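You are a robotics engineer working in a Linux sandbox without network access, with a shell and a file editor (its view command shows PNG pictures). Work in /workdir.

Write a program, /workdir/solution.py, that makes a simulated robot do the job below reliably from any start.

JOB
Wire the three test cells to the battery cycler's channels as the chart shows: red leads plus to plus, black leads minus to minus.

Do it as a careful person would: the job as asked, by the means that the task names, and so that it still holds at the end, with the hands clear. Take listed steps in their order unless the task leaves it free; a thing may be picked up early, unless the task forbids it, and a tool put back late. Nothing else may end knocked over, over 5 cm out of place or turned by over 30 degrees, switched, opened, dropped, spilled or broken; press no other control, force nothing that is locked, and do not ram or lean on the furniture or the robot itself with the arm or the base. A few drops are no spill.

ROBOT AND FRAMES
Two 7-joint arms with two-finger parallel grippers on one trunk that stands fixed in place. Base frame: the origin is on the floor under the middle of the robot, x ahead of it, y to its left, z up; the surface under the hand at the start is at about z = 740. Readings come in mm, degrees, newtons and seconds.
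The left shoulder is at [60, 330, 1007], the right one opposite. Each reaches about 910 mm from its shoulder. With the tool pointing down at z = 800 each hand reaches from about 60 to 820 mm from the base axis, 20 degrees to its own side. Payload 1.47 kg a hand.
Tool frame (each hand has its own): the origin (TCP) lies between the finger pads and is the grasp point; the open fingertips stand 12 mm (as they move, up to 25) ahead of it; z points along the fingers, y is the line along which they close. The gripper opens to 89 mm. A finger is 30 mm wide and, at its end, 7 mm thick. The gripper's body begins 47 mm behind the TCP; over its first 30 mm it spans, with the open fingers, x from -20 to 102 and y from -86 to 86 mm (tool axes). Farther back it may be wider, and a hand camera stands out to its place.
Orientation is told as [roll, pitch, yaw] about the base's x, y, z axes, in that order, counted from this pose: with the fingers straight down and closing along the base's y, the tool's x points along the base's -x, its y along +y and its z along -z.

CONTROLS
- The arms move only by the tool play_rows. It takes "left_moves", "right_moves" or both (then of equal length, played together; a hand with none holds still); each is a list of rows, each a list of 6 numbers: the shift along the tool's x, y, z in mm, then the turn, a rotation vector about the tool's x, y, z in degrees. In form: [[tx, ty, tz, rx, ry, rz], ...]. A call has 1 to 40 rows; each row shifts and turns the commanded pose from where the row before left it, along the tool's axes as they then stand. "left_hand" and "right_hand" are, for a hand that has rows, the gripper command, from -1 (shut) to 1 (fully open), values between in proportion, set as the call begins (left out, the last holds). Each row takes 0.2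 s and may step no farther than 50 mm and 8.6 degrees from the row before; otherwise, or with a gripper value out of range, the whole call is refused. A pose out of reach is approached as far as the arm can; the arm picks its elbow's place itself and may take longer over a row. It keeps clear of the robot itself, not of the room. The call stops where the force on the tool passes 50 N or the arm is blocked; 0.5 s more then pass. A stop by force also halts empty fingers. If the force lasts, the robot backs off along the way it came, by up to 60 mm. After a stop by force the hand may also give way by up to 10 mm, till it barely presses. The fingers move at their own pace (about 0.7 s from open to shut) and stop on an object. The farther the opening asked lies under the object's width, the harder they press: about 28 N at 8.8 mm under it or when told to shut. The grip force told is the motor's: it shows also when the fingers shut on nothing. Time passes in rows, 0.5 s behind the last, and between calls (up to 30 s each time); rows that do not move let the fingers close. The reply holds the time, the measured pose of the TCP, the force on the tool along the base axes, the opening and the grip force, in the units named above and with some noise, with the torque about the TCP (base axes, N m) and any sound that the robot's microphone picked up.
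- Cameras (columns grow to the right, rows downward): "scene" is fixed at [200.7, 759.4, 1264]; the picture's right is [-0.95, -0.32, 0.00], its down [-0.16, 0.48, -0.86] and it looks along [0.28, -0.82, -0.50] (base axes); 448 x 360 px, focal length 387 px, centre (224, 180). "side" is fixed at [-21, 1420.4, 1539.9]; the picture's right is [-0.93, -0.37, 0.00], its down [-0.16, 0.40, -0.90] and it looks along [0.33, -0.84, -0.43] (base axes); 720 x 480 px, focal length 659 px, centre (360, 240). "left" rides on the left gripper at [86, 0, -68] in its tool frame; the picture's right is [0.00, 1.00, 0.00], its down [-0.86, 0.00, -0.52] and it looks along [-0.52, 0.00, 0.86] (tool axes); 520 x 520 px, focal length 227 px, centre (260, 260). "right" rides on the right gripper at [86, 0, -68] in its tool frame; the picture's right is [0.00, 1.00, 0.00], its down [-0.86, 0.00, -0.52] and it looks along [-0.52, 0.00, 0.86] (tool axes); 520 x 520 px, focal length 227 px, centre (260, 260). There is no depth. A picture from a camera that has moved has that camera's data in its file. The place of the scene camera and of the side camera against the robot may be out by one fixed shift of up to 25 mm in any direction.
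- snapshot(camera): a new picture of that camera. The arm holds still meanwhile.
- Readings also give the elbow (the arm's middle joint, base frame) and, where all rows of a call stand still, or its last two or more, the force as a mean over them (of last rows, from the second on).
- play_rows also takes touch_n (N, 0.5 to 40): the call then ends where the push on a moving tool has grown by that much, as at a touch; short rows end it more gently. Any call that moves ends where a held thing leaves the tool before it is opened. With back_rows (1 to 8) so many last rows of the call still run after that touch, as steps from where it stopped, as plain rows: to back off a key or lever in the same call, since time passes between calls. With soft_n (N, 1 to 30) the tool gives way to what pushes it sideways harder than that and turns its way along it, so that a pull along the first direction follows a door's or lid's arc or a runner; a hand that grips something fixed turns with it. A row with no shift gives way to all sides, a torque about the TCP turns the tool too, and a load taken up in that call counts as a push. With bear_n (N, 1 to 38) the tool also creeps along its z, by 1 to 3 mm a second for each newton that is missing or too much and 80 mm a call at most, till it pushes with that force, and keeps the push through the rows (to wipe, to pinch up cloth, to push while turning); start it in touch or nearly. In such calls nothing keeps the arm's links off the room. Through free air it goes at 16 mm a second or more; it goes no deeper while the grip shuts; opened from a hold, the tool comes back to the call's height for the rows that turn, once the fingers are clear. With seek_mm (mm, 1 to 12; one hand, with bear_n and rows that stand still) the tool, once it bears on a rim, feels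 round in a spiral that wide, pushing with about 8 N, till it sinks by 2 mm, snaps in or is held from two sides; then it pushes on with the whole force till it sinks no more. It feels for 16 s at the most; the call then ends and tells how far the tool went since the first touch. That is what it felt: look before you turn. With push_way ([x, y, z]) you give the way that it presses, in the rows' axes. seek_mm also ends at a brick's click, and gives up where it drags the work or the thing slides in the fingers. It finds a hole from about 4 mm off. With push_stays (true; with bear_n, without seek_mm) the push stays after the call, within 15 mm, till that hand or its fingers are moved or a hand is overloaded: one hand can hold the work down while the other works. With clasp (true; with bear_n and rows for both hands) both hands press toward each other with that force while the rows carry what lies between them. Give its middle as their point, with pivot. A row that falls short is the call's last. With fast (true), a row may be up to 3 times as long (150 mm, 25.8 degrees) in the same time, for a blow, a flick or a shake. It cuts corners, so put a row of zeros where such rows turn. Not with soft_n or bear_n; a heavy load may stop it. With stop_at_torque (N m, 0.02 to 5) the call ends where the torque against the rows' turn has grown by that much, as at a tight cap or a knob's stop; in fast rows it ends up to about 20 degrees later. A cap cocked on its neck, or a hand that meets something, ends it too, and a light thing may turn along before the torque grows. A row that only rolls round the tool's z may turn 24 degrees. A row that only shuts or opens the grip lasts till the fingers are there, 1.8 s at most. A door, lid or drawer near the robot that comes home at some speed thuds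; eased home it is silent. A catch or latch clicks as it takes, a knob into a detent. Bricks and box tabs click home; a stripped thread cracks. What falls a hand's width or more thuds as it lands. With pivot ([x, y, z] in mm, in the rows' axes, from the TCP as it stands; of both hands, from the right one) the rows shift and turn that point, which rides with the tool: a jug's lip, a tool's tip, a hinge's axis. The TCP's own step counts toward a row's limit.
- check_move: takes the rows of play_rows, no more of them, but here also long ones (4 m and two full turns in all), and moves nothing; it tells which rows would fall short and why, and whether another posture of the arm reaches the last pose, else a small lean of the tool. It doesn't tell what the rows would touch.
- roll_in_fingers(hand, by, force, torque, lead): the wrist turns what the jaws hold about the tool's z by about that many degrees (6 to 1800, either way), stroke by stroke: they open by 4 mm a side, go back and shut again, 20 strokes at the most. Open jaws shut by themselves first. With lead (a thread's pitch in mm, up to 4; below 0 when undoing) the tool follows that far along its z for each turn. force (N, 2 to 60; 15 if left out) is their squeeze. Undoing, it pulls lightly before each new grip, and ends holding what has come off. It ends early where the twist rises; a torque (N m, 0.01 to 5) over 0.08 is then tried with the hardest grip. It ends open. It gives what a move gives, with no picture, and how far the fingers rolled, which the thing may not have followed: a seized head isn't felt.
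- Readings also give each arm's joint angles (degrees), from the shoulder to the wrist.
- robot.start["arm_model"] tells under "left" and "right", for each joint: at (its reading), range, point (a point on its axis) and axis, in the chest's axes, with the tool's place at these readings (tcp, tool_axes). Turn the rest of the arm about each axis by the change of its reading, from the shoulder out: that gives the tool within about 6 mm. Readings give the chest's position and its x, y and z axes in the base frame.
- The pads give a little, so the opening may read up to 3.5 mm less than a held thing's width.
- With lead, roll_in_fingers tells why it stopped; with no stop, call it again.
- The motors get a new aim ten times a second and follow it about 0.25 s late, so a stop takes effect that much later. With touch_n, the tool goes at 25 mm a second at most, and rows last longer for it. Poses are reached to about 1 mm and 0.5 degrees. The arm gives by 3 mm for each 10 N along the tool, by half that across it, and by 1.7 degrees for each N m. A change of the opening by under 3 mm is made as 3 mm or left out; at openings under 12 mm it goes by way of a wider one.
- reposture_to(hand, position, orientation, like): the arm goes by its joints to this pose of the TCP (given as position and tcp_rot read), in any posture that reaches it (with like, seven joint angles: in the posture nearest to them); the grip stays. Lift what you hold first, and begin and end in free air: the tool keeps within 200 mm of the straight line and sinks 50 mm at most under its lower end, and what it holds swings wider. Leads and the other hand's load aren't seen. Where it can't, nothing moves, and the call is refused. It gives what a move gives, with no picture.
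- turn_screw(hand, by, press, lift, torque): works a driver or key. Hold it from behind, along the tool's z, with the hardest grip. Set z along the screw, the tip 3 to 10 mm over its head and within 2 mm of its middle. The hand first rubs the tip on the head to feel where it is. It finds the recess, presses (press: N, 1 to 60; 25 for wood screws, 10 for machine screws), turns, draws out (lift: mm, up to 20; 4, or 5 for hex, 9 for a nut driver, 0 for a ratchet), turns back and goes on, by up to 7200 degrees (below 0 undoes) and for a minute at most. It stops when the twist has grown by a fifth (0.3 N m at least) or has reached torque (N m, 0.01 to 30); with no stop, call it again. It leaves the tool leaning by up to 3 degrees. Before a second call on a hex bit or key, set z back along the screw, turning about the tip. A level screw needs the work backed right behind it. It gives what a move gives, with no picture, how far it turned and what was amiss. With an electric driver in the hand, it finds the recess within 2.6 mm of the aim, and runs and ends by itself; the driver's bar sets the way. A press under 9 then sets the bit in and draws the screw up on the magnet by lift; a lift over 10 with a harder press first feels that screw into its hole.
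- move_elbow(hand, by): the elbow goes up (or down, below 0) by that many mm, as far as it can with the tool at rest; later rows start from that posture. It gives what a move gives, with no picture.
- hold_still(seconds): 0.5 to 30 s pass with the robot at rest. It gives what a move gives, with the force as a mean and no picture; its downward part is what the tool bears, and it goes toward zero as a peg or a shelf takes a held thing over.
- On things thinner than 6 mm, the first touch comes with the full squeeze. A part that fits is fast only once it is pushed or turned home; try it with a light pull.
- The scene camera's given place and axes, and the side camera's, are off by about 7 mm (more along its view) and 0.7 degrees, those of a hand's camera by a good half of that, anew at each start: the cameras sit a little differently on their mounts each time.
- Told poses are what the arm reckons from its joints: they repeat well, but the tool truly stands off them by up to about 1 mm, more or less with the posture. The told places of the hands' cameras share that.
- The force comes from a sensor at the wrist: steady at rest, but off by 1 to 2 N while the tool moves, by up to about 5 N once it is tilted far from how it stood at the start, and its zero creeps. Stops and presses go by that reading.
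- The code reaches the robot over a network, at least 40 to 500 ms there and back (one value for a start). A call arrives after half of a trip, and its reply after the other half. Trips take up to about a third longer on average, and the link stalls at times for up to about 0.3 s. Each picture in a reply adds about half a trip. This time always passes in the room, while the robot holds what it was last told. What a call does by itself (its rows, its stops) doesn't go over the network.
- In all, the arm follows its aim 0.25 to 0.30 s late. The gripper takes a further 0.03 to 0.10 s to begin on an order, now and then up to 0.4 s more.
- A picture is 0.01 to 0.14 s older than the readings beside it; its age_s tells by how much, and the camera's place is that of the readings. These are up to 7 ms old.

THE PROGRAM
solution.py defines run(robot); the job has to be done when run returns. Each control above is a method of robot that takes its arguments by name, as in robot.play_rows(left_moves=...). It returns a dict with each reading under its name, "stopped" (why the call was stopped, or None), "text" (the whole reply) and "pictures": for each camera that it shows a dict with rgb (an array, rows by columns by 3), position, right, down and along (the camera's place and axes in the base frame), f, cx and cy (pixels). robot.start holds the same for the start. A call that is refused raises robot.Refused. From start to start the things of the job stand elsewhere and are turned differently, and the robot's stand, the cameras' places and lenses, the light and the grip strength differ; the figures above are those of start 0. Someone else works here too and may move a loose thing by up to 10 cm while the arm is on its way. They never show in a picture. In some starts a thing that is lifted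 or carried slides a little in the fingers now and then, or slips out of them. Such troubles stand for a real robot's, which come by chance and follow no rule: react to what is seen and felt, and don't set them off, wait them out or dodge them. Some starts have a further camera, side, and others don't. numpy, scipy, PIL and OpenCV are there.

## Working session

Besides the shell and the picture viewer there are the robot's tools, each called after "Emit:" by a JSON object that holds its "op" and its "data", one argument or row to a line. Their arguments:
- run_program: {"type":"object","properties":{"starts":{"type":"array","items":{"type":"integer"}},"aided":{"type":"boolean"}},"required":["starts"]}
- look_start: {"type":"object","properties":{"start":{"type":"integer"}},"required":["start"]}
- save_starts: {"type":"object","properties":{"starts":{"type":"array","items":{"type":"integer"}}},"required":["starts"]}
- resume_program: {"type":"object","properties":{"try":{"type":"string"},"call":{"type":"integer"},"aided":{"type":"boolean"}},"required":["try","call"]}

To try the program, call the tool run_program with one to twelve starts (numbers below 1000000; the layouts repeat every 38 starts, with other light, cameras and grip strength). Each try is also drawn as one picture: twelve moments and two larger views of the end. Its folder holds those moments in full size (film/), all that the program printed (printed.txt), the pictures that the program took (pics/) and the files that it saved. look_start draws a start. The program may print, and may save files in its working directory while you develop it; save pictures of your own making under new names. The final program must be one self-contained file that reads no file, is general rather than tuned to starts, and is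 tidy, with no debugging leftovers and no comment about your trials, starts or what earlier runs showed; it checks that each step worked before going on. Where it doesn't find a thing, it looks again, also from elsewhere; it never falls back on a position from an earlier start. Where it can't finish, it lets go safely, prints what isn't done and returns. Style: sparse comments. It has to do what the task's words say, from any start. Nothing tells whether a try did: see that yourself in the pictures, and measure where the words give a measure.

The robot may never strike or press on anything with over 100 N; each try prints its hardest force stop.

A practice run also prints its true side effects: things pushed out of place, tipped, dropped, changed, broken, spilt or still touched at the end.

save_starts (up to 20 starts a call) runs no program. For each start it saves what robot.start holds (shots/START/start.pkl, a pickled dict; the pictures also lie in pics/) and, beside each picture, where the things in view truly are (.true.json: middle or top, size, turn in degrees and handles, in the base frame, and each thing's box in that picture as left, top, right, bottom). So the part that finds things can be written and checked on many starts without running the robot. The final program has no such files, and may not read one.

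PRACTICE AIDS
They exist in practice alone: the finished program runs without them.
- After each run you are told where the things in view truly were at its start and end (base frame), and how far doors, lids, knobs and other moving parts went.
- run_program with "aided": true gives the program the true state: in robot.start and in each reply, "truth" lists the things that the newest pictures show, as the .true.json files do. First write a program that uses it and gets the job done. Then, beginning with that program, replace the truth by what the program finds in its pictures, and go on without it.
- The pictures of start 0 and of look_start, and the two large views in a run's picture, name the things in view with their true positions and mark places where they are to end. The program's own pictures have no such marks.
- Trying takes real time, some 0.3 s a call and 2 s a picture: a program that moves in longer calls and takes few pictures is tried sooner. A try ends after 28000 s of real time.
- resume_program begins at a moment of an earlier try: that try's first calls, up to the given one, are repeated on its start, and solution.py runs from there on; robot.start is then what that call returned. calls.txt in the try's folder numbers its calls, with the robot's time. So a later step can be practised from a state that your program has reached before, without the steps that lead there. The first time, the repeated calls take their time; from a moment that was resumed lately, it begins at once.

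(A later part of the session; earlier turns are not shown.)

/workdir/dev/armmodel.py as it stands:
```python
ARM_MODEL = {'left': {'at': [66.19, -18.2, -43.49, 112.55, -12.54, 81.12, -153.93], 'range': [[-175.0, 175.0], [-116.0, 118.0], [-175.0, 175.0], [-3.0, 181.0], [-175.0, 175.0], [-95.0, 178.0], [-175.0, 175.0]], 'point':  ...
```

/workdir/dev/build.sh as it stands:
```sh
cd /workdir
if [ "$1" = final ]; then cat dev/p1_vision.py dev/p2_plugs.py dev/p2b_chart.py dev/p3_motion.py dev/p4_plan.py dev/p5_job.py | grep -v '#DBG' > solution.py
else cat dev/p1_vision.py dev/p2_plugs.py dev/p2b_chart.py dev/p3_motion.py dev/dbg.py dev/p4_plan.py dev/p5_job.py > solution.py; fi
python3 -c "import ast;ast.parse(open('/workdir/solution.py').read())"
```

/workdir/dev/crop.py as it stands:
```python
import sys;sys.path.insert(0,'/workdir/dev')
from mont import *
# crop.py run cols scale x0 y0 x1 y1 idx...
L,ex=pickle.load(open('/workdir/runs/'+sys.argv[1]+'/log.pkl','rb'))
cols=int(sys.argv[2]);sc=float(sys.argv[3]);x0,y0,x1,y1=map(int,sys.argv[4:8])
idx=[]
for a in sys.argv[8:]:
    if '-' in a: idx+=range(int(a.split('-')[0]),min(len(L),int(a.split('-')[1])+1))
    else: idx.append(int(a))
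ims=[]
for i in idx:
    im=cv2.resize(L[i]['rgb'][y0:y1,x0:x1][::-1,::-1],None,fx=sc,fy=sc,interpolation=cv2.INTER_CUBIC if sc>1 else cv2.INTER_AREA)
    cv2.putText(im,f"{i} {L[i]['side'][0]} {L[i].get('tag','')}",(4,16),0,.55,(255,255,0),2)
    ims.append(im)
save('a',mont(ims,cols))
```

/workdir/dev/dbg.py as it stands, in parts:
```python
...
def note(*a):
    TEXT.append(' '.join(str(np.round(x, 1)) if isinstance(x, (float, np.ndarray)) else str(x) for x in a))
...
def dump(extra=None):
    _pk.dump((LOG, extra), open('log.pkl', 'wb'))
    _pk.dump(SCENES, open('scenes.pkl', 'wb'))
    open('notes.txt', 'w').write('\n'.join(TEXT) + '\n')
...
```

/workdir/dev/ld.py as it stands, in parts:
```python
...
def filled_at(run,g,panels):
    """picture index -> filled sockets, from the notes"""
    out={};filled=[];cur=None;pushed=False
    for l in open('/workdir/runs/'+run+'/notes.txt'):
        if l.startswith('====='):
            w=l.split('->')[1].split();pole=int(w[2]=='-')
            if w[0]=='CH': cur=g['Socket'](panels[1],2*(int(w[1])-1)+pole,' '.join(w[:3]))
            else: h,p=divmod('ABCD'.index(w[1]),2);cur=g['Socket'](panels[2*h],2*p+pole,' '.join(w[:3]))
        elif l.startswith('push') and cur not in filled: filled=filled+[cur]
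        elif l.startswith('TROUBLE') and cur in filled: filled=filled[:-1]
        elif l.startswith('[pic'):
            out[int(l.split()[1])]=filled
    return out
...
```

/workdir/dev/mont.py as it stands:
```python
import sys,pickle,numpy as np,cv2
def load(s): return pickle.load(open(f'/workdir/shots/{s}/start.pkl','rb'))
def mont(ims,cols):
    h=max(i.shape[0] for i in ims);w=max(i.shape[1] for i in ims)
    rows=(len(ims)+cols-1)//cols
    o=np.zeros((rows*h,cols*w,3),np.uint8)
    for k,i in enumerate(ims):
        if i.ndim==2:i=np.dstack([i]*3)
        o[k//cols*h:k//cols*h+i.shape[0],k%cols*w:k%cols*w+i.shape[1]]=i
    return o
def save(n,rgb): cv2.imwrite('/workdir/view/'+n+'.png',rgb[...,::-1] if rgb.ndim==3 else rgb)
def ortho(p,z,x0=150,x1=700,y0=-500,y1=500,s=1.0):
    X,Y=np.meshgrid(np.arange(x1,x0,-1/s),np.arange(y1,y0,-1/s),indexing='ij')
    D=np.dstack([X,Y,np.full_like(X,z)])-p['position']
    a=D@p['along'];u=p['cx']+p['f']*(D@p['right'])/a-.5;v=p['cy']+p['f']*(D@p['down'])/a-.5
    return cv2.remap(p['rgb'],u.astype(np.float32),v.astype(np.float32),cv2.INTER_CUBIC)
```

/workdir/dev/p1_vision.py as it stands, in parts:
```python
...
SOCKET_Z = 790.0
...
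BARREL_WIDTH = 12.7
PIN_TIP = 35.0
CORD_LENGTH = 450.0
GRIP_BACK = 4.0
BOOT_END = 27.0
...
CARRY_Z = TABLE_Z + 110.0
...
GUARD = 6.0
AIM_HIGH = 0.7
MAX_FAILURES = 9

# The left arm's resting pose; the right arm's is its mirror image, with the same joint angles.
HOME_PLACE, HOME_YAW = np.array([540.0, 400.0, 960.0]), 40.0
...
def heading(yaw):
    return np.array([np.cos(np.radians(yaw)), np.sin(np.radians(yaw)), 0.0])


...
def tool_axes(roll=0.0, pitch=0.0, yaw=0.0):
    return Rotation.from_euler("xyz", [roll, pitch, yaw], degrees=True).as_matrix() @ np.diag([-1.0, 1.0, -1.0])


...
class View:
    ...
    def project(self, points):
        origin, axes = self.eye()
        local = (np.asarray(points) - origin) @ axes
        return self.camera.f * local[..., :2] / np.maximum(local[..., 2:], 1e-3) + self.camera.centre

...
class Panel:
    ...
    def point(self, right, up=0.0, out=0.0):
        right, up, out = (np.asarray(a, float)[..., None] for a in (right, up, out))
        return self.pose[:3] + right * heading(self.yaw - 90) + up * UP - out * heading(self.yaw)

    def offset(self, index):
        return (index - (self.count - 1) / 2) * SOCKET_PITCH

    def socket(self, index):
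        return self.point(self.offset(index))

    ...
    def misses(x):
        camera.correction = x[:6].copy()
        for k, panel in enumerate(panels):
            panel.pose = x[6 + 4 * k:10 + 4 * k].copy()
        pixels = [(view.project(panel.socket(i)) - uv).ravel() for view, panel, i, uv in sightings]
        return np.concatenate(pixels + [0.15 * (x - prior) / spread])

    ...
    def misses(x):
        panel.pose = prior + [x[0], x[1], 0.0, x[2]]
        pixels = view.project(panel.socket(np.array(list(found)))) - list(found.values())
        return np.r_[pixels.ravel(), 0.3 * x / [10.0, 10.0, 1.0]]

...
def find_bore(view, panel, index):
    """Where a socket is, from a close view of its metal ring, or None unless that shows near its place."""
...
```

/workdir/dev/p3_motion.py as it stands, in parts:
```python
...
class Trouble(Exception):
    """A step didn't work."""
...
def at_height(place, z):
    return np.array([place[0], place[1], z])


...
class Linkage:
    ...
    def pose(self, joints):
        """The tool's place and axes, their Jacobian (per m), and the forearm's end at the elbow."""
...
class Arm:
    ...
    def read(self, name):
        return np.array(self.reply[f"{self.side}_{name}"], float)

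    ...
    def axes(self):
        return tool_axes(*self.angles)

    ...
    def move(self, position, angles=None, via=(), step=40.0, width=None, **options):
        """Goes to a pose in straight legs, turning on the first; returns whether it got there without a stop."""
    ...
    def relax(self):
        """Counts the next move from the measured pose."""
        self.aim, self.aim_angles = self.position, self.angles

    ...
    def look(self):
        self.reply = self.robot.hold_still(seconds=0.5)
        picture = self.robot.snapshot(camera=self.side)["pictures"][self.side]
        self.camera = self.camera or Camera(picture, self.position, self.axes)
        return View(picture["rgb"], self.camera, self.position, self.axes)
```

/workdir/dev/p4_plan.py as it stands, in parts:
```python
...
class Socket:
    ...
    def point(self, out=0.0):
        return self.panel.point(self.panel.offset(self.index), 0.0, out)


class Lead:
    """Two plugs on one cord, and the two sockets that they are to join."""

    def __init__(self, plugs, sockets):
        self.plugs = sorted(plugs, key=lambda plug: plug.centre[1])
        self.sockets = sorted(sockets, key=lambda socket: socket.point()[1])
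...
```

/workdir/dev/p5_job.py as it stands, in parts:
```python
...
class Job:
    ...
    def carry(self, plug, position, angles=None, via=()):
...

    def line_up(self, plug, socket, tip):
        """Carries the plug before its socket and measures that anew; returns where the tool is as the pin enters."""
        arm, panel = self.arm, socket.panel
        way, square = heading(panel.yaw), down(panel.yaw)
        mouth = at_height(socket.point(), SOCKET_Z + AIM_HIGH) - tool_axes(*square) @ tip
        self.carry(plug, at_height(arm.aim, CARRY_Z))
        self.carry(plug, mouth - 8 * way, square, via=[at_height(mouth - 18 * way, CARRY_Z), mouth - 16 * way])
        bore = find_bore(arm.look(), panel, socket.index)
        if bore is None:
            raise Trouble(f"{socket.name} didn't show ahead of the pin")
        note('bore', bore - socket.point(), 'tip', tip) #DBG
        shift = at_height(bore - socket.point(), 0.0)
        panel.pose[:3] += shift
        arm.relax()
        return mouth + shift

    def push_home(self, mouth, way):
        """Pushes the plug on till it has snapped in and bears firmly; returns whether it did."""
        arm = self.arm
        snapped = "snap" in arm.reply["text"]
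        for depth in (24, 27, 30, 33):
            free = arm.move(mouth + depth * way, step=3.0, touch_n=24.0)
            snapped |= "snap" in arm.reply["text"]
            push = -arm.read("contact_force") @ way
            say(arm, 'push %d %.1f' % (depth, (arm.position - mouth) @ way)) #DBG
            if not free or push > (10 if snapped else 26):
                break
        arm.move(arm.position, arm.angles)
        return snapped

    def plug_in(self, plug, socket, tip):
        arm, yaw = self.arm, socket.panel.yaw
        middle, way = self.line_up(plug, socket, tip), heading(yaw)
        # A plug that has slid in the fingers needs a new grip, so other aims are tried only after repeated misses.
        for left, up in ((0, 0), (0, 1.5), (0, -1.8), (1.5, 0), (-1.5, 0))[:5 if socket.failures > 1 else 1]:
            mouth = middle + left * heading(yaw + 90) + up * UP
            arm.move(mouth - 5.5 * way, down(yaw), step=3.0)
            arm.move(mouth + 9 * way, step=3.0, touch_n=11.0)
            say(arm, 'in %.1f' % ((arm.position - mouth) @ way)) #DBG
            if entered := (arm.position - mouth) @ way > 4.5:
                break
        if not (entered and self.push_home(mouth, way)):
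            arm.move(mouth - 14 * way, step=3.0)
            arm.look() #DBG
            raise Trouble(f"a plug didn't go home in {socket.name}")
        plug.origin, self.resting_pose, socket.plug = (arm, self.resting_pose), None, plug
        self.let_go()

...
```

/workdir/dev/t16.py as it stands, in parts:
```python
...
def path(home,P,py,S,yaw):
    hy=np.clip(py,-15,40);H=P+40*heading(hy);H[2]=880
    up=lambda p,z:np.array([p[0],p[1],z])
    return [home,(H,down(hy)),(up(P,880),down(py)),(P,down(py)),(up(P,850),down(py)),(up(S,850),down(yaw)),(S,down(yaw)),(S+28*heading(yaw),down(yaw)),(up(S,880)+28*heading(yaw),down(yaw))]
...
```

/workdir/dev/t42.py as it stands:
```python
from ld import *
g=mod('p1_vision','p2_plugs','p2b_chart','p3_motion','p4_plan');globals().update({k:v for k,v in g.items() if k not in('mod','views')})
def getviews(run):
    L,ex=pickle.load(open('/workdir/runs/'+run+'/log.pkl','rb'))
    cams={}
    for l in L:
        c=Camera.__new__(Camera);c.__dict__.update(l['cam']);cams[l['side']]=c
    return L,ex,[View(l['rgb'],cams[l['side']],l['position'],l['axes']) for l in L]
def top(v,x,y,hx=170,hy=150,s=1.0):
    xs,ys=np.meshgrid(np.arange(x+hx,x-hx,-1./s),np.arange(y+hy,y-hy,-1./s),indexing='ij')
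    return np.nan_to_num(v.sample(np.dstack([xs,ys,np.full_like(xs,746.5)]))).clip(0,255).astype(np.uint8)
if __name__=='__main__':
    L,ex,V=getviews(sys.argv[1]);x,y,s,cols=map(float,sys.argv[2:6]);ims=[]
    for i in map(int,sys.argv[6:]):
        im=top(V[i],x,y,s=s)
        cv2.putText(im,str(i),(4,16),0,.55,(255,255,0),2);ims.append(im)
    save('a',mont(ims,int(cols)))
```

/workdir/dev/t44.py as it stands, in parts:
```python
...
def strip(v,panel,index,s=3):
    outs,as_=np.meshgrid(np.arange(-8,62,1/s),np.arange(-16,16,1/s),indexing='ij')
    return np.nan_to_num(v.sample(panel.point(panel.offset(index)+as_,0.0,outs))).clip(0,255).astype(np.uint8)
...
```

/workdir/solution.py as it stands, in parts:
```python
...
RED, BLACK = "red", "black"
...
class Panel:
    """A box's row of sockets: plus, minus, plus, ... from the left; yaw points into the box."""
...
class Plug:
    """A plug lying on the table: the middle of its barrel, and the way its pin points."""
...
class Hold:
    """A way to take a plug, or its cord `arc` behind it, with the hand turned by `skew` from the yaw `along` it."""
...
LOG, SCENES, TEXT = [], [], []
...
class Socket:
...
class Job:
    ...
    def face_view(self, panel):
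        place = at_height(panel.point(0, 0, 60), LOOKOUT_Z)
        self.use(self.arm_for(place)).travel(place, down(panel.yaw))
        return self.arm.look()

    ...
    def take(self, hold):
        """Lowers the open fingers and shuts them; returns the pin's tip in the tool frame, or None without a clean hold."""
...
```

View /workdir/view/b.png

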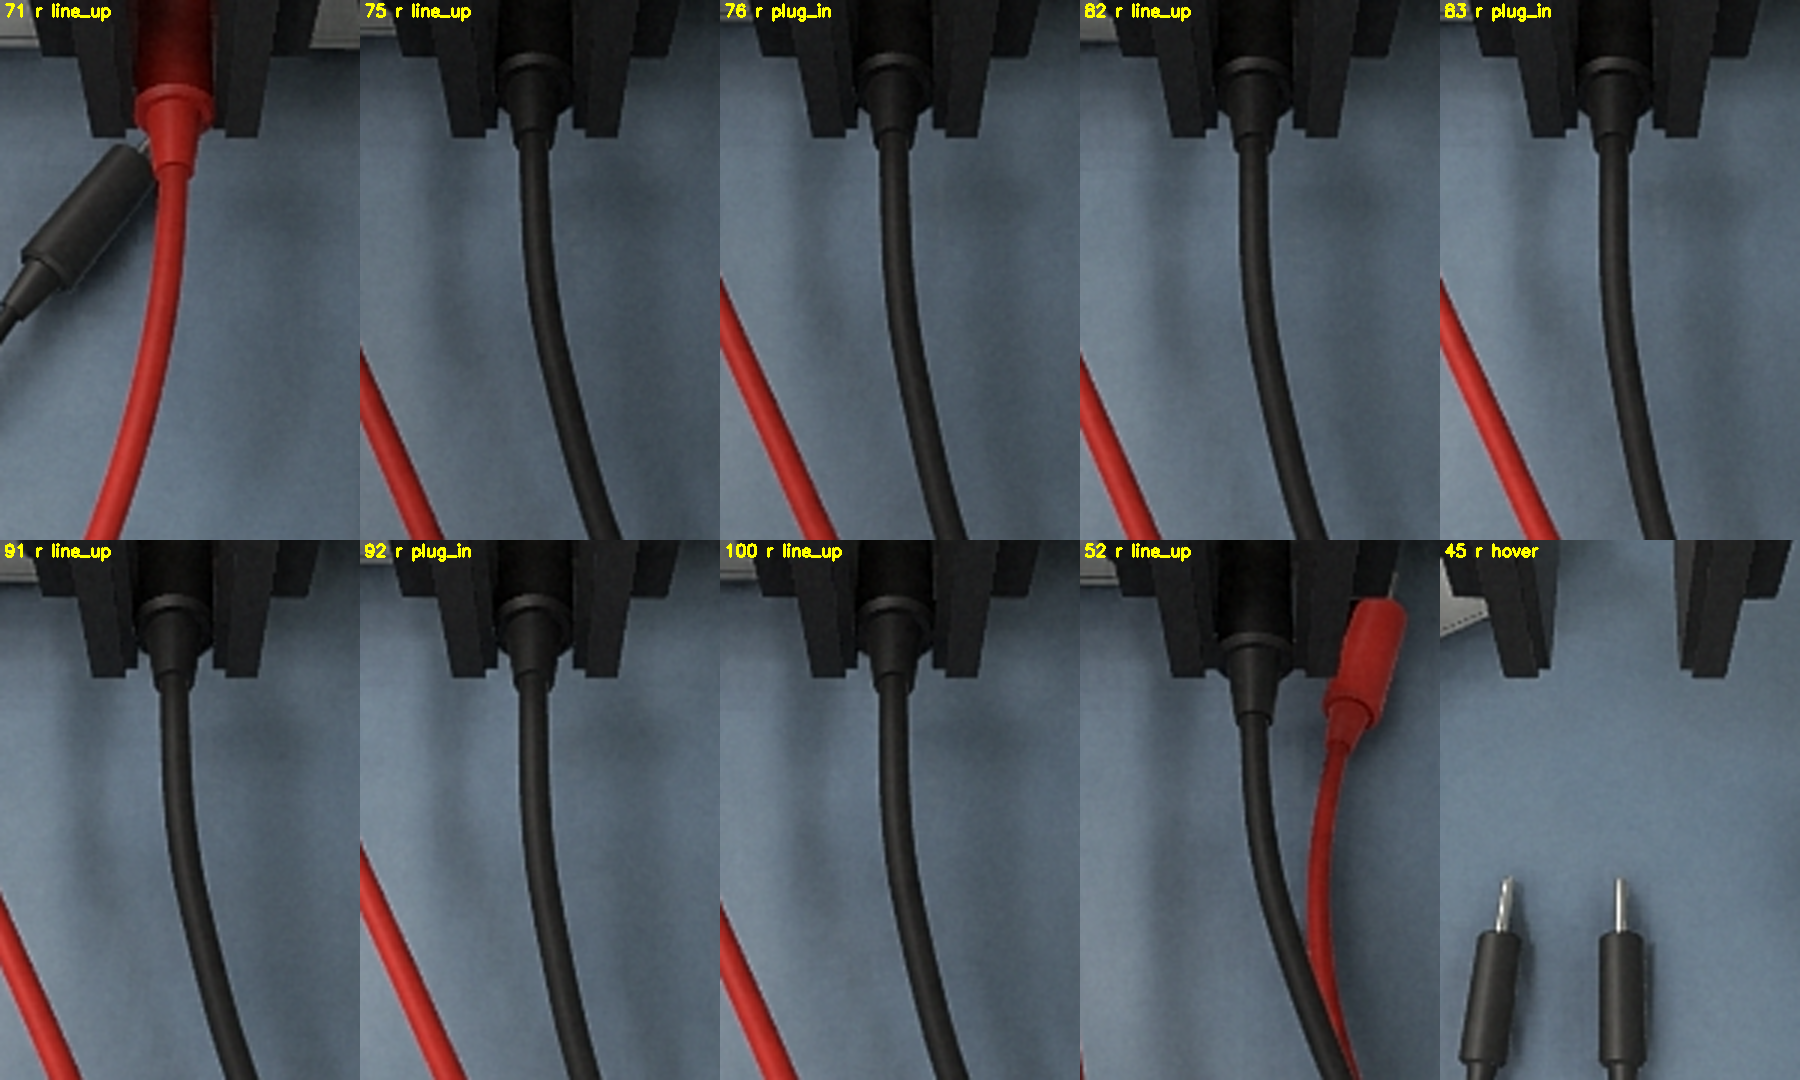

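View /workdir/view/a.png

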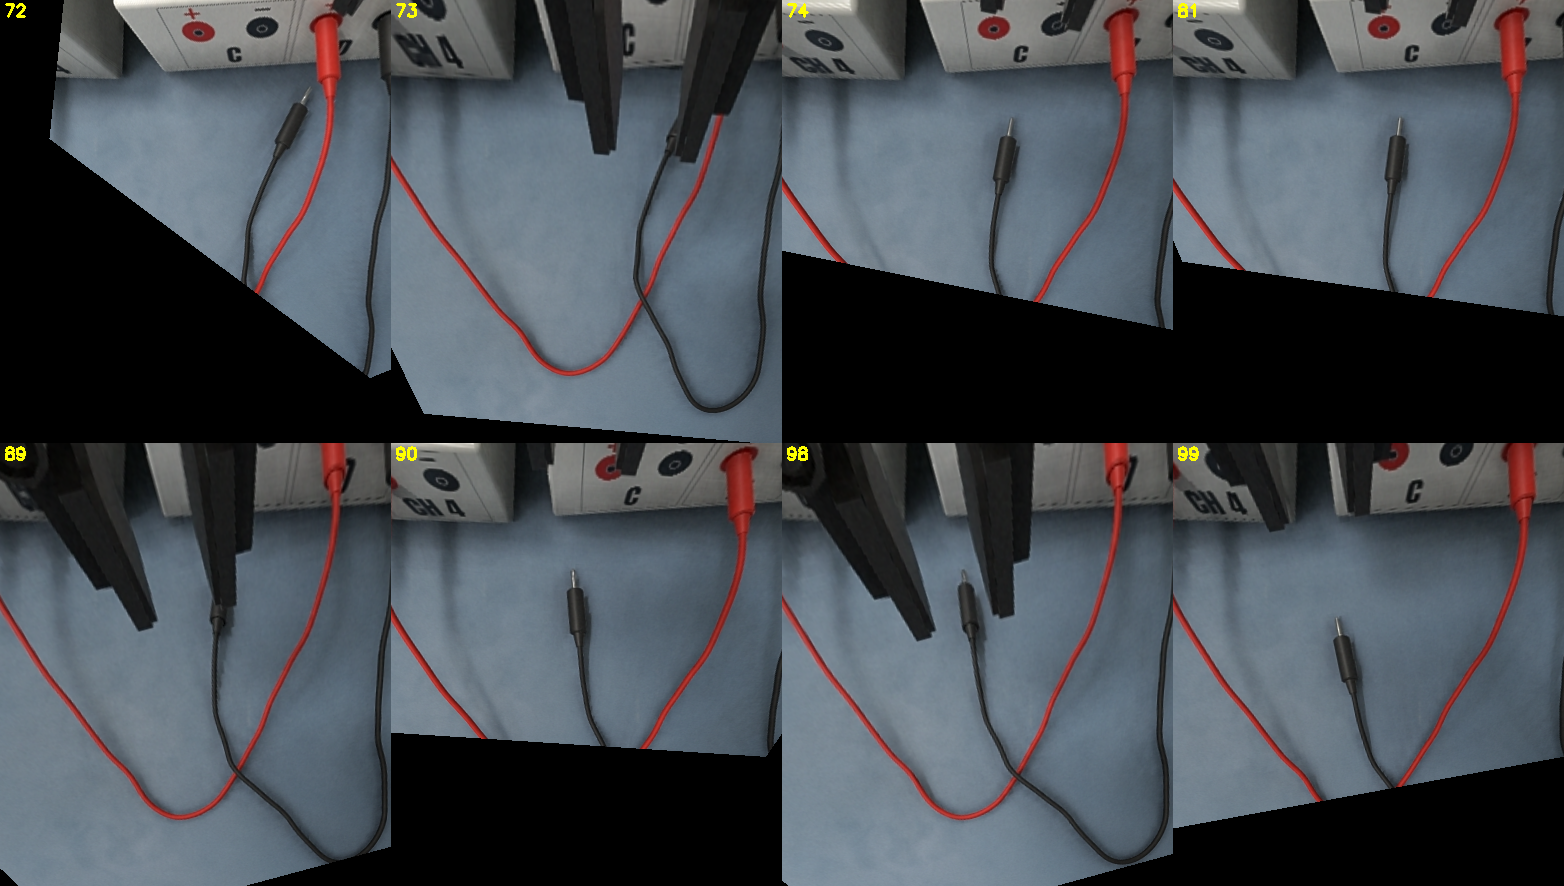

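```bash
cd /workdir/dev; python3 crop.py 028_start63 6 3.6 220 250 300 450 71 75 82 91 100 52; grep -n "def find_bore" -B1 -A32 p1_vision.py; cat tilt.py
```

```text
280-
281:def find_bore(view, panel, index):
282-    """Where a socket is, from a close view of its metal ring, or None unless that shows near its place."""
283-    turn = np.radians(np.arange(0, 360, 22.5))
284-    rays = np.cos(turn)[:, None] * heading(panel.yaw - 90) + np.sin(turn)[:, None] * UP
285-    right, out = np.meshgrid(*[np.arange(-8, 8.1, 0.2)] * 2)
286-    centres = panel.point(panel.offset(index) + right, 0.0, out)
287-    hole, ring, disc = (view.sample(centres[..., None, :] + (RING_RADIUS + more) * rays, outside=0)
288-                        for more in (-1.4, 0, 1.5))
289-    score = np.log((ring[..., 1] + 5) / (np.maximum(hole, disc)[..., 1] + 5)).clip(-0.2, 0.5).mean(-1)
290-    best = score > score.max() - 0.03
291-    if score.max() > 0.22 and (redness(disc[best]).mean() > 0.2) == (index % 2 == 0):
292-        return centres[best].mean(0)
293-    return None
294-
295-
296-def looks_empty(view, panel, index):
297-    """Whether the light face shows where the barrel of a plug in this socket would hide it."""
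298-    middle, beside = (view.sample(panel.point(panel.offset(index) + np.c_[aside], 0.0, np.arange(8, 13)))[..., 1]
299-                      for aside in (np.arange(-5, 6), [-14, 14]))
300-    return np.percentile(middle, 35) > 0.76 * np.percentile(beside, 75)
301-
302-
303-def table_end(view, sign):
304-    """How far to the left (sign 1) or right (-1) the table top shows; a wall may stand just beyond."""
305-    xs, ys = np.meshgrid(np.arange(300, 800, 5.0), np.arange(250, 1000, 5.0))
306-    points = np.dstack([xs, sign * ys, np.full_like(xs, TABLE_Z)])
307-    tint = warmth(view.sample(points))
308-    below = np.linalg.norm((points - view.eye()[0])[..., :2], axis=-1) < 90
309-    bare = np.abs(tint - np.nanmedian(tint[below])) < 0.12
310-    return ys[bare.sum(1) >= 12, 0].max(initial=0.0)

# ---- experiment: tilted grasps
_take = Job.take
_rng = np.random.default_rng(1)
TILTS = [5, -5, 8, -8, 11, -11, 3, -3, 14, -14, 6, -6]
def _take2(self, hold):
    if _sys._getframe(1).f_locals.get('draw') or not hold.suits_plugging() or hasattr(hold.plug, 'tilted'): return _take(self, hold)
    hold.plug.tilted = True
    p = TILTS[(len(self.filled) + int(self.panels[0].pose[0])) % 12]
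    arm, angles = self.arm, down(self.arm.wrist_yaw(hold.yaw))
    self.expect(hold.plug, 20)
    lift = 15 * np.sin(np.radians(abs(p))); back = 19.7 * np.sin(np.radians(p)) * heading(hold.yaw)
    arm.move(at_height(hold.place + back, CARRY_Z - 20), angles + [0, p, 0], via=[at_height(hold.place, HOVER_Z)], width=hold.opening)
    arm.lower(at_height(hold.place + back, GRASP_Z + lift))
    self.resting_pose = (at_height(arm.aim, GRASP_Z), angles)
    arm.grip(0)
    note('TILT', p)
    say(arm, 'held')
    arm.move(arm.aim + 20 * UP); arm.move(arm.aim, angles)
    return np.array([-39.0, 0, 19.7 + lift])
Job.take = _take2
```

View /workdir/view/a.png

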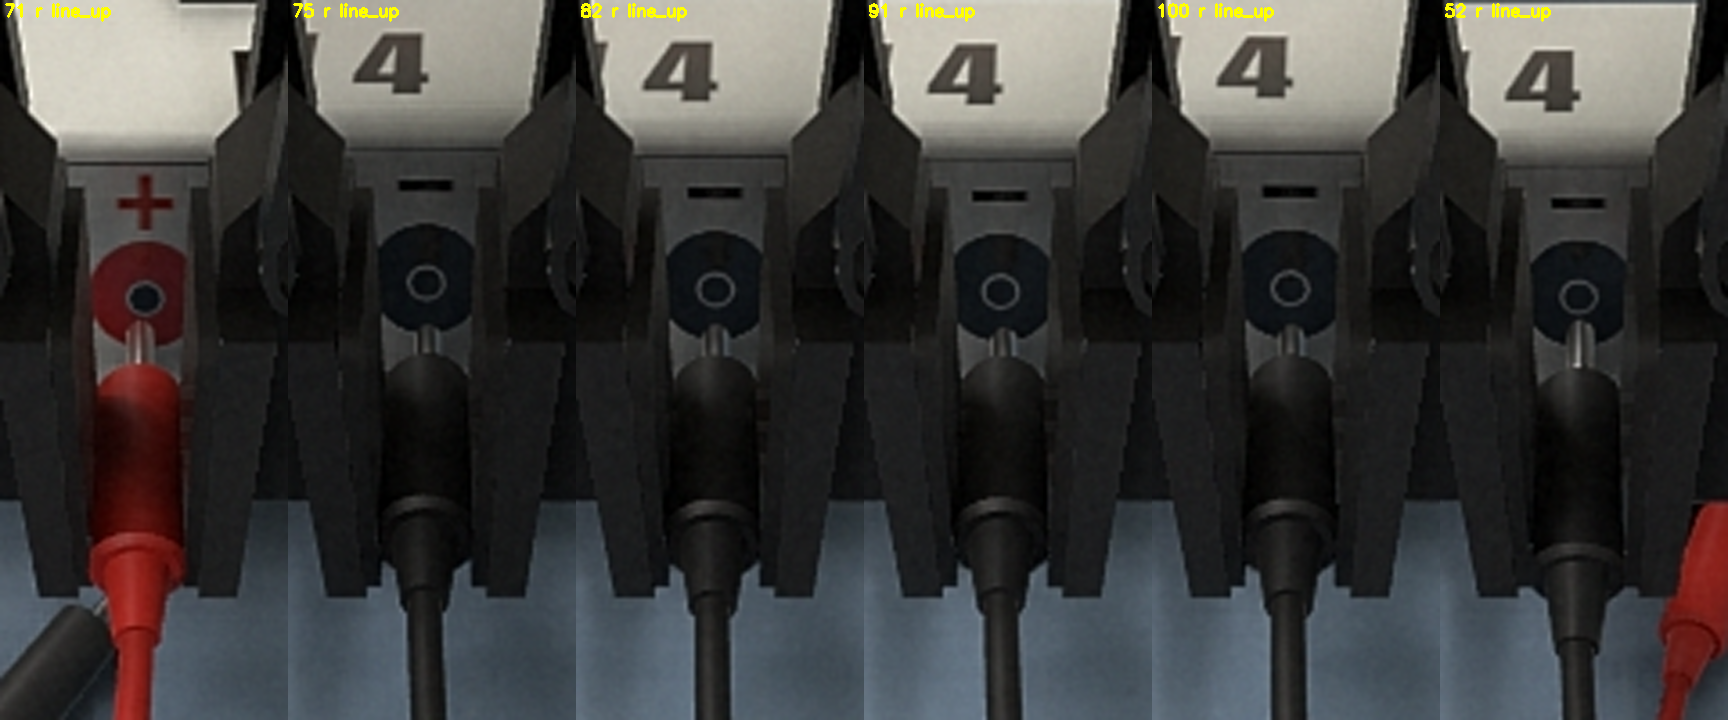

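```bash
cd /workdir/dev; cat > t45.py <<'E'
from t42 import *
import glob,os,re
rows=[]
for r in sorted(glob.glob('/workdir/runs/0[12][0-9]_start*')):
    if not os.path.exists(r+'/notes.txt') or r.split('/')[-1]<'018': continue
    T=open(r+'/notes.txt').read().split('\n')
    if any(t.startswith(('TILT','SLIP')) for t in T): continue
    for k,t in enumerate(T):
        m=re.match(r'\[pic (\d+) (\w+) line_up',t)
        if m and T[k+1].startswith('bore'):
            ins=[];j=k+2
            while T[j].startswith('in '): ins.append(float(T[j].split()[1]));j+=1
            push=[]
            while T[j].startswith('push '): push.append(T[j]);j+=1
            tip=[float(x) for x in T[k+1].split('tip')[1].strip(' []').split()]
            rows.append((r.split('/')[-1],int(m.group(1)),ins,len(push),tip))
pickle.dump(rows,open('ins.pkl','wb'))
print(len(rows),sorted({r[0][:3] for r in rows}))
bad=[r for r in rows if r[2][0]<6.5 or r[3]>2]
ims=[]
for run,i,ins,n,tip in bad:
    L,ex=pickle.load(open('/workdir/runs/'+run+'/log.pkl','rb'))
    im=cv2.resize(L[i]['rgb'][250:400,235:285][::-1,::-1],None,fx=3,fy=3,interpolation=cv2.INTER_CUBIC)
    im=(255*(im/255.)**0.65).astype(np.uint8)
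    for q,s in enumerate((f'{run[:3]}/{run[9:]} {i}',f'{ins[0]} n{n}',f'{tip[0]} {tip[2]}')): cv2.putText(im,s,(2,14+15*q),0,.45,(255,255,0),1)
    ims.append(im)
print(len(bad))
save('a',mont(ims,12))
E
python3 t45.py
```

```text
367 ['022', '024', '025', '028']
15
```

View /workdir/view/a.png

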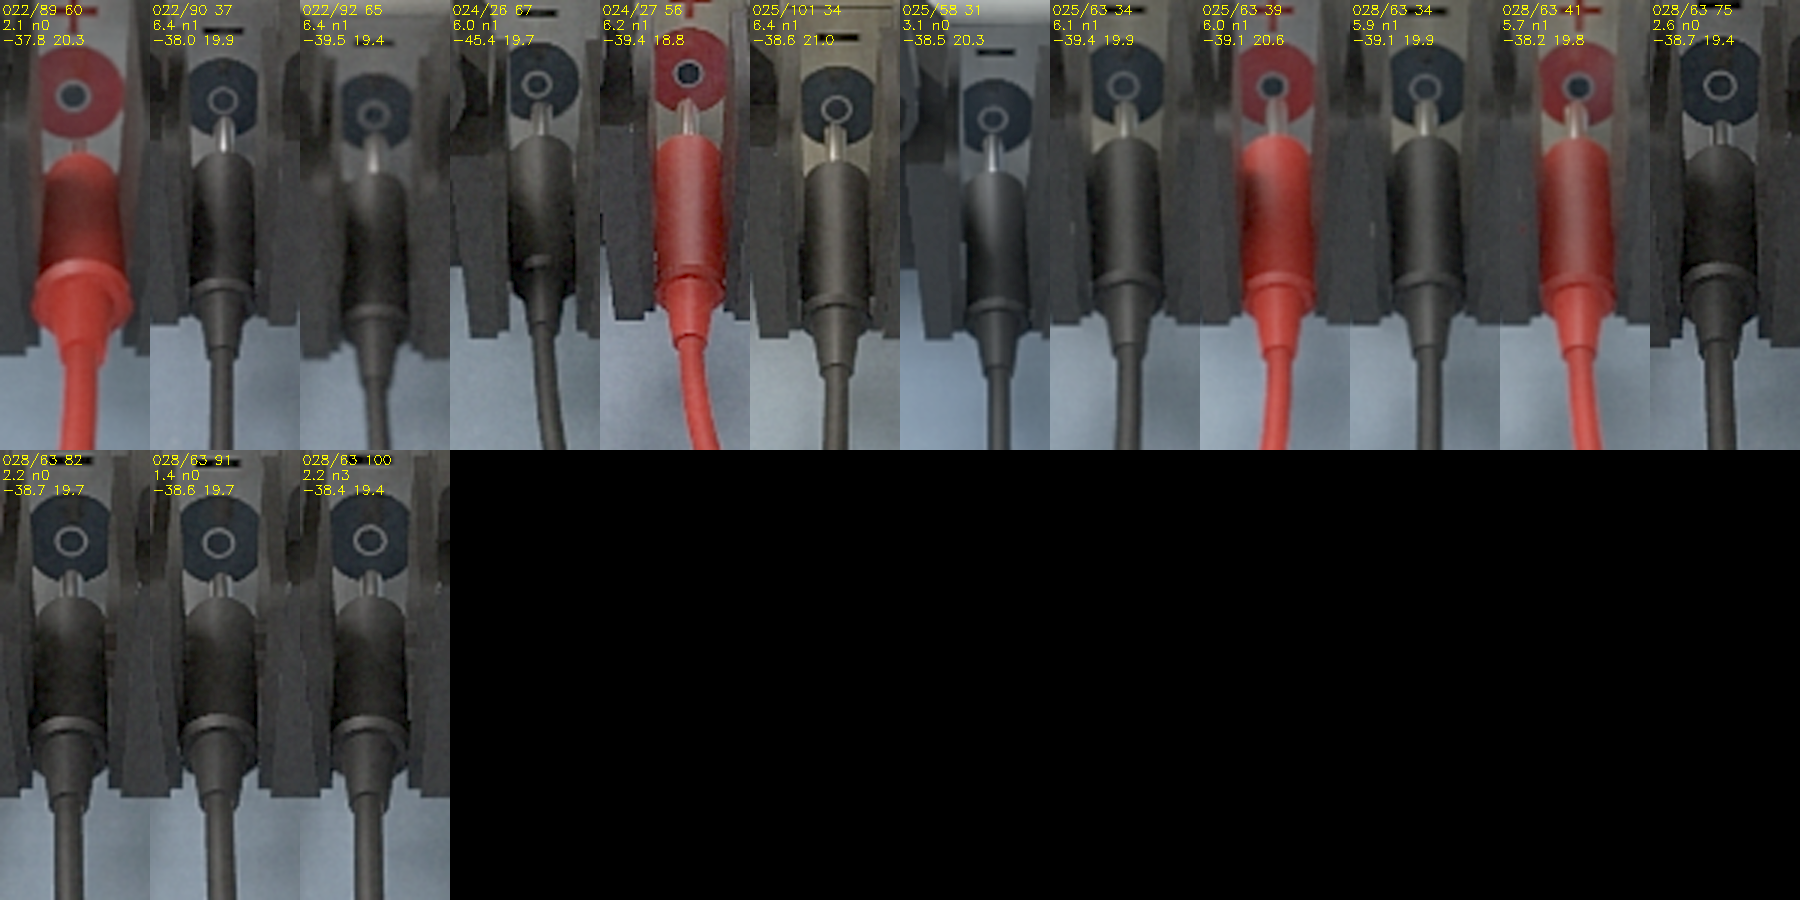

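```bash
cd /workdir/dev; cat > t46.py <<'E'
import glob,re,numpy as np
np.set_printoptions(precision=1,suppress=True,linewidth=200)
R=[]
for r in sorted(glob.glob('/workdir/runs/02[2458]_start*/notes.txt')):
    T=open(r).read().split('\n')
    for k,t in enumerate(T):
        if t.startswith('bore') and T[k+1].startswith('in ') and T[k+2].startswith('push'):
            v=[np.array(eval('['+x+']')) for x in re.findall(r'\[([^\]]*)\]',T[k+1])]
            w=[np.array(eval('['+x+']')) for x in re.findall(r'\[([^\]]*)\]',T[k+2])]
            tip=[float(x) for x in t.split('tip')[1].strip(' []').split()]
            R.append([float(T[k+1].split()[1]),v[0][2]-790.7-tip[2],v[2][2],w[0][2]-790.7-tip[2],w[2][2],tip[2],T[k+1].split()[3]=='l','stopped' in T[k+1]])
R=np.array(R,float);print(len(R));print(np.percentile(R,[1,5,25,50,75,95,99],axis=0))
print(R[R[:,0]<6.8])
print(np.corrcoef(R.T)[0].round(2))
E
python3 t46.py
```

```text
361
[[ 6.1 -1.3 -2.  -1.2  0.6 19.1  0.   0. ]
 [ 6.6 -1.1 -1.3 -1.   1.2 19.2  0.   0. ]
 [ 6.9 -0.8 -0.5 -0.7  2.  19.7  0.   0. ]
 [ 7.2 -0.6  0.  -0.5  3.  20.   0.   0. ]
 [ 7.5 -0.4  0.7 -0.4  4.  20.3  1.   0. ]
 [ 8.  -0.1  2.1 -0.2  5.5 20.7  1.   0. ]
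 [ 8.5  0.   2.7 -0.   6.2 21.2  1.   0. ]]
[[ 6.6 -0.4  0.3 -0.6  5.1 20.3  1.   0. ]
 [ 6.6 -0.6  0.5 -0.5  2.4 19.4  0.   0. ]
 [ 6.6 -0.5 -0.6 -0.5  3.6 22.2  1.   0. ]
 [ 6.7 -0.3 -0.2 -0.2  3.8 19.8  0.   0. ]
 [ 6.7 -0.8  0.5 -0.6  3.4 20.4  0.   0. ]
 [ 6.6 -0.2  2.2 -0.2  5.  19.7  1.   0. ]
 [ 6.5 -0.6  0.  -1.   5.7 20.4  0.   0. ]
 [ 6.7 -1.2 -1.5 -1.2  0.6 20.2  0.   0. ]
 [ 6.7 -0.4  0.1 -0.4  1.9 19.8  0.   0. ]
 [ 6.4 -0.3 -0.1 -0.2  4.2 19.9  0.   0. ]
 [ 6.6 -0.4 -0.2 -0.5  3.5 20.2  1.   0. ]
 [ 6.5 -0.1  0.9 -0.2  4.3 20.2  1.   0. ]
 [ 6.7 -1.1 -0.5 -0.8  2.5 19.6  1.   0. ]
 [ 6.5 -1.2 -2.1 -0.9  2.  20.   1.   0. ]
 [ 6.4 -0.2 -0.2 -0.4  1.4 19.4  0.   0. ]
 [ 6.7 -0.7 -0.8 -0.5  1.5 20.1  0.   0. ]
 [ 6.5 -0.4  0.6 -0.4  5.  19.8  0.   0. ]
 [ 6.7 -0.5  0.4 -0.3  2.2 20.6  0.   0. ]
 [ 6.6 -1.3  0.1 -1.1  2.  20.4  0.   0. ]
 [ 6.7 -1.4  0.3 -1.2  2.4 20.2  1.   0. ]
 [ 6.5 -0.7  2.1 -0.4  4.3 19.7  0.   0. ]
 [ 6.7 -0.8  0.2 -0.6  2.1 20.6  1.   0. ]
 [ 6.  -0.5  0.7 -0.8  3.7 19.7  0.   0. ]
 [ 6.2 -0.9  0.2 -0.7  4.  18.8  1.   0. ]
 [ 6.4 -0.4  1.  -0.4  3.  21.   1.   0. ]
 [ 6.6 -0.3  0.9 -0.5  5.1 20.3  1.   0. ]
 [ 6.7 -0.7  0.7 -0.7  3.4 19.9  1.   0. ]
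 [ 6.6 -1.2 -1.2 -1.1  3.2 19.4  0.   0. ]
 [ 6.7 -0.4  1.9 -0.4  4.2 19.3  1.   0. ]
 [ 6.7 -0.7  0.1 -0.8  4.6 20.7  1.   0. ]
 [ 6.5 -0.7  0.4 -0.7  3.7 20.3  0.   0. ]
 [ 6.6 -0.6  0.4 -0.3  3.2 19.6  0.   0. ]
 [ 6.1 -0.4 -0.3 -0.2  3.3 19.9  1.   0. ]
 [ 6.6 -0.2  1.5 -0.1  3.5 19.6  1.   0. ]
 [ 6.  -1.6 -2.1 -1.5  0.4 20.6  1.   0. ]
 [ 6.5 -0.8  0.6 -0.7  1.5 20.3  1.   0. ]
 [ 6.7 -1.1 -2.9 -1.   1.2 20.   0.   0. ]
 [ 6.6 -0.6 -0.5 -0.6  2.6 19.5  1.   0. ]
 [ 6.6 -0.9 -0.4 -0.7  1.4 18.4  1.   0. ]
 [ 6.7 -0.2  0.  -0.3  2.  20.3  0.   0. ]
 [ 6.6 -0.7  0.3 -0.4  2.4 20.3  0.   0. ]
 [ 6.6 -0.8  1.8 -0.6  4.9 20.3  1.   0. ]
 [ 6.6 -1.1 -0.7 -1.   2.1 20.2  0.   0. ]
 [ 5.9 -0.8 -0.6 -0.9  2.2 19.9  1.   0. ]
 [ 6.6 -0.5  0.2 -0.3  3.5 19.9  1.   0. ]
 [ 5.7 -0.6  0.1 -0.5  3.1 19.8  1.   0. ]
 [ 6.7 -0.9 -1.2 -0.6  0.6 19.8  1.   0. ]]
[ 1.   0.2  0.1  0.2  0.1 -0.   0.   nan]
numpy/lib/_function_base_impl.py:3065: RuntimeWarning: invalid value encountered in divide
  c /= stddev[:, None]
numpy/lib/_function_base_impl.py:3066: RuntimeWarning: invalid value encountered in divide
  c /= stddev[None, :]
```

```bash
cd /workdir/dev; python3 - <<'E'
def sub(f,a,b):
    s=open(f).read(); assert s.count(a)==1,(f,a,s.count(a)); open(f,'w').write(s.replace(a,b))
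s=open('p5_job.py').read()
i=s.index('    def line_up(');j=s.index('    def push_home(')
s=s[:i]+'''    def line_up(self, plug, socket, tip):
        """Carries the plug before its socket and measures that anew."""
        arm, panel, way = self.arm, socket.panel, heading(socket.panel.yaw)
        mouth, square = socket.entry(tip)
        self.carry(plug, at_height(arm.aim, CARRY_Z))
        self.carry(plug, mouth - 8 * way, square, via=[at_height(mouth - 18 * way, CARRY_Z), mouth - 16 * way])
        bore = find_bore(arm.look(), panel, socket.index)
        if bore is None:
            raise Trouble(f"{socket.name} didn't show ahead of the pin")
        note('bore', bore - socket.point(), 'tip', tip) #DBG
        panel.pose[:3] += at_height(bore - socket.point(), 0.0)
        arm.relax()

'''+s[j:]
i=s.index('    def plug_in(');j=s.index('            arm.move(mouth + 9 * way')
s=s[:i]+'''    def plug_in(self, plug, socket, tip):
        arm, way = self.arm, heading(socket.panel.yaw)
        self.line_up(plug, socket, tip)
        # A plug that has slid in the fingers needs a new grip, so the later aims are tried only after repeated misses.
        for aim in AIMS if socket.failures > 1 else AIMS[:2]:
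            mouth, angles = socket.entry(tip, *aim)
            arm.move(mouth - 5.5 * way, angles, step=3.0)
'''+s[j:]
open('p5_job.py','w').write(s)
sub('p4_plan.py','''        return self.panel.point(self.panel.offset(self.index), 0.0, out)
''','''        return self.panel.point(self.panel.offset(self.index), 0.0, out)

    def entry(self, tip, dip=0.0, left=0.0, up=0.0):
        """The tool's pose as the pin enters; `tip` is where that would be in the tool frame if the plug didn't dip."""
        angles = np.array([0.0, -dip, self.panel.yaw])
        bore = at_height(self.point() + left * heading(self.panel.yaw + 90), SOCKET_Z + AIM_HIGH + up)
        return bore - tool_axes(*angles) @ (tip + [0.0, 0.0, PIN_LENGTH * np.sin(np.radians(dip))]), angles
''')
sub('p1_vision.py','''PIN_TIP = 35.0
''','''PIN_TIP = 35.0
PIN_LENGTH = 19.0
''')
sub('p1_vision.py','''AIM_HIGH = 0.7
''','''AIM_HIGH = 0.7
# Aims at a socket, as (dip, left, up). A plug whose cord holds its tail up dips till its pin rests on the table.
AIMS = ((0, 0, 0), (12, 0, 0), (0, 0, -1.8), (5, 0, 0), (0, 1.5, 0), (0, -1.5, 0))
''')
E
sed -n '/def plug_in/,/def unplug/p' p5_job.py; cd ..; sh dev/build.sh; grep -n "snapshot" runs/028_start63/calls.txt | sed -n 74,78p
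```

```text
    def plug_in(self, plug, socket, tip):
        arm, way = self.arm, heading(socket.panel.yaw)
        self.line_up(plug, socket, tip)
        # A plug that has slid in the fingers needs a new grip, so the later aims are tried only after repeated misses.
        for aim in AIMS if socket.failures > 1 else AIMS[:2]:
            mouth, angles = socket.entry(tip, *aim)
            arm.move(mouth - 5.5 * way, angles, step=3.0)
            arm.move(mouth + 9 * way, step=3.0, touch_n=11.0)
            say(arm, 'in %.1f' % ((arm.position - mouth) @ way)) #DBG
            if entered := (arm.position - mouth) @ way > 4.5:
                break
        if not (entered and self.push_home(mouth, way)):
            arm.move(mouth - 14 * way, step=3.0)
            arm.look() #DBG
            raise Trouble(f"a plug didn't go home in {socket.name}")
        plug.origin, self.resting_pose, socket.plug = (arm, self.resting_pose), None, plug
        self.let_go()

    def unplug(self, socket):
472:472 777.8 s snapshot
487:487 803.6 s snapshot
496:496 824.0 s snapshot
501:501 830.2 s snapshot
511:511 855.1 s snapshot
```

```bash
cd /workdir; grep -m1 "^\[('" runs/028_start63/notes.txt; python3 - <<'E'
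import pickle
L,ex=pickle.load(open('/workdir/runs/028_start63/log.pkl','rb'));print(ex, L[74]['cam']['correction'])
open('/workdir/dev/x2.py','w').write(f'''

def run(robot):
    robot.start.setdefault("arm_model", ARM_MODEL)
    job = Job(robot)
    job.panels = [Panel(n, p) for n, p in zip((4, 8, 4), {[list(map(float,e)) for e in ex]})]
    job.arms[0].room, job.arms[1].room = 630, 825
    job.arm = arm = job.arms[1]
    arm.look(); arm.camera.correction = np.array({list(map(float,L[74]['cam']['correction']))})
    try:
        plug = Plug(BLACK, [497.0, -331.5], -8.4)
        socket = Socket(job.panels[1], 7, "CH 4 -")
        tip = job.take(Hold(plug, plug.point(-4), plug.yaw, 0))
        job.plug_in(plug, socket, tip)
        job.face_view(job.panels[1])
    finally:
        dump([p.pose for p in job.panels]); print('\\n'.join(t[:200] for t in TEXT))
''')
E
cat dev/armmodel.py dev/x2.py >> solution.py
```

```text
[('A', '3'), ('B', '1'), ('D', '4')] [612.5 186.  789.2  18. ] [563.7 -88.9 790.1  -1.8] [ 570.7 -379.9  790.     3.8] [ 1.5 -2.7  5.7 -0.5 -0.4 -0.1] [ 0.1  2.5  8.5 -0.1  0.2 -0.1]
[array([612.97142452, 185.6830734 , 789.21593916,  17.66928635]), array([563.31698711, -89.60336599, 790.09920123,  -1.24126742]), array([ 570.61028555, -380.02642798,  790.04824646,    3.68741841])] [ 0.09299172  2.50208188  8.54402607 -0.0976069   0.1844994  -0.09202197]
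```

Emit:
{"op": "resume_program", "data": {
  "try": "028_start63",
  "call": 487
}}

```text
start 63: the program crashed; ended at 839 s after 19 calls; force stops 0; side effects: cy black lead2 a is still touched; picture: runs/029_start63/film.png
truly, at the start (base frame, mm): red test lead middle [384.0, 316.0, 743.0]; red banana plug middle [520.0, 257.0, 746.0], turned -124.0 degrees; red banana plug middle [491.0, 214.0, 746.0], turned -124.0 degrees; black test lead middle [314.0, 170.0, 743.0]; black banana plug middle [454.0, 119.0, 746.0], turned -120.0 degrees; black banana plug middle [428.0, 74.0, 746.0], turned -120.0 degrees; red test lead middle [297.0, -45.0, 743.0]; red banana plug middle [444.0, -24.0, 746.0], turned -92.0 degrees; red banana plug middle [443.0, -76.0, 746.0], turned -92.0 degrees; black test lead middle [345.0, -174.0, 743.0]; black banana plug middle [483.0, -120.0, 746.0], turned -79.0 degrees; black banana plug middle [493.0, -171.0, 746.0], turned -79.0 degrees; red test lead middle [334.0, -306.0, 744.0]; red banana plug middle [471.0, -251.0, 746.0], turned -82.0 degrees; red banana plug middle [484.0, -302.0, 746.0], turned -79.0 degrees; black test lead middle [314.0, -335.0, 743.0]
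truly, at the end (base frame, mm): red test lead middle [453.0, 101.0, 763.0]; red banana plug middle [554.0, 44.0, 790.0], turned -92.0 degrees; red banana plug middle [606.0, 164.0, 790.0], turned -73.0 degrees; black test lead middle [450.0, 84.0, 763.0]; black banana plug middle [618.0, 128.0, 790.0], turned -73.0 degrees; black banana plug middle [553.0, 6.0, 790.0], turned -92.0 degrees; red test lead middle [456.0, 65.0, 770.0]; red banana plug middle [583.0, 236.0, 790.0], turned -72.0 degrees; red banana plug middle [550.0, -108.0, 790.0], turned -92.0 degrees; black test lead middle [472.0, 25.0, 774.0]; black banana plug middle [548.0, -146.0, 790.0], turned -92.0 degrees; black banana plug middle [595.0, 200.0, 790.0], turned -72.0 degrees; red test lead middle [419.0, -297.0, 764.0]; red banana plug middle [547.0, -184.0, 790.0], turned -92.0 degrees; red banana plug middle [559.0, -400.0, 790.0], turned -86.0 degrees; black test lead middle [407.0, -340.0, 761.0]
[pic 0 right run t=805]
down 811.3 r [493.4, -331.0, 766.9] [-0.1, 0.0, -8.3] F [0.7, -0.1, -1.2] M [0.0, 0.08, 0.0] w 19.7 0.1
held 812.4 r [493.4, -331.0, 767.0] [-0.1, 0.0, -8.3] F [0.7, -0.1, -1.2] M [0.0, 0.08, 0.0] w 12.9 28.0
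[pic 1 right line_up t=825]
bore [-2.   0.3  0. ] tip [-38.6   0.   20.5]
in 2.7 827.8 r [522.5, -221.5, 811.3] [0.1, 0.4, -1.6] F [-0.5, -0.6, -0.6] M [0.04, 0.0, 0.0] w 12.9 27.7 stopped in row 5 (right hand): the force on the tool changed by as much as was asked; the com
in 6.7 831.3 r [522.3, -221.7, 804.6] [-0.1, -11.9, -1.1] F [-3.3, -0.5, -3.4] M [-0.01, 0.09, 0.0] w 12.9 28.0
push 24 11.8 833.6 r [527.4, -221.7, 804.8] [0.1, -11.4, -1.3] F [0.9, 0.3, -3.4] M [0.03, 0.28, -0.03] w 12.9 28.1 stopped in row 6 (right hand): the force on the tool changed by as much as was asked
[pic 2 right plug_in t=838]
Traceback (most recent call last):
  File "solution.py", line 1451, in run
    job.plug_in(plug, socket, tip)
    ~~~~~~~~~~~^^^^^^^^^^^^^^^^^^^
  File "solution.py", line 1355, in plug_in
    raise Trouble(f"a plug didn't go home in {socket.name}")
<run_path>.Trouble: a plug didn't go home in CH 4 -
```

```bash
cd /workdir/dev; cat > t47.py <<'E'
from t42 import *
def overlay(v,tip,dip,sc=5):
    im=cv2.resize(v.rgb.astype(np.uint8),None,fx=sc,fy=sc,interpolation=cv2.INTER_CUBIC)
    im=(255*(im/255.)**0.6).astype(np.uint8)
    d=np.radians(dip);t=np.array(tip)+[0,0,19*np.sin(d)]
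    ax=np.array([np.cos(d),0,-np.sin(d)]);n=np.array([-np.sin(d),0,-np.cos(d)])
    for s,r in ((0,2),(19,6.35),(50,6.35),(62,3.3)):
        a=np.radians(np.arange(-90,91,15))
        P=t+s*ax+r*(np.cos(a)[:,None]*n+np.sin(a)[:,None]*[0,1,0])
        px=v.project(v.position+P@v.axes.T)
        for p in px: cv2.circle(im,tuple(np.rint((p+.5)*sc-.5).astype(int)),1,(0,255,0),-1)
    im=np.ascontiguousarray(im[255*sc:385*sc,238*sc:282*sc][::-1,::-1]);cv2.putText(im,str(dip),(2,16),0,.6,(255,255,0),2);return im
if __name__=='__main__':
    L,ex,V=getviews('028_start63');L2,_,V2=getviews('029_start63')
    save('a',mont([overlay(V[52],[-38.7,0,19.7],0),overlay(V[71],[-38.5,0,19.7],0)]+[overlay(V2[1],[-38.6,0,20.5],d) for d in (0,6,12)]+[overlay(V2[2],[-38.6,0,20.5],d) for d in (0,6,12)],8))
E
python3 t47.py; grep -A1 "pic 52 " ../runs/028_start63/notes.txt
```

```text
[pic 52 right line_up t=527]
bore [0.1 0.2 0. ] tip [-38.4   0.   20.4]
```

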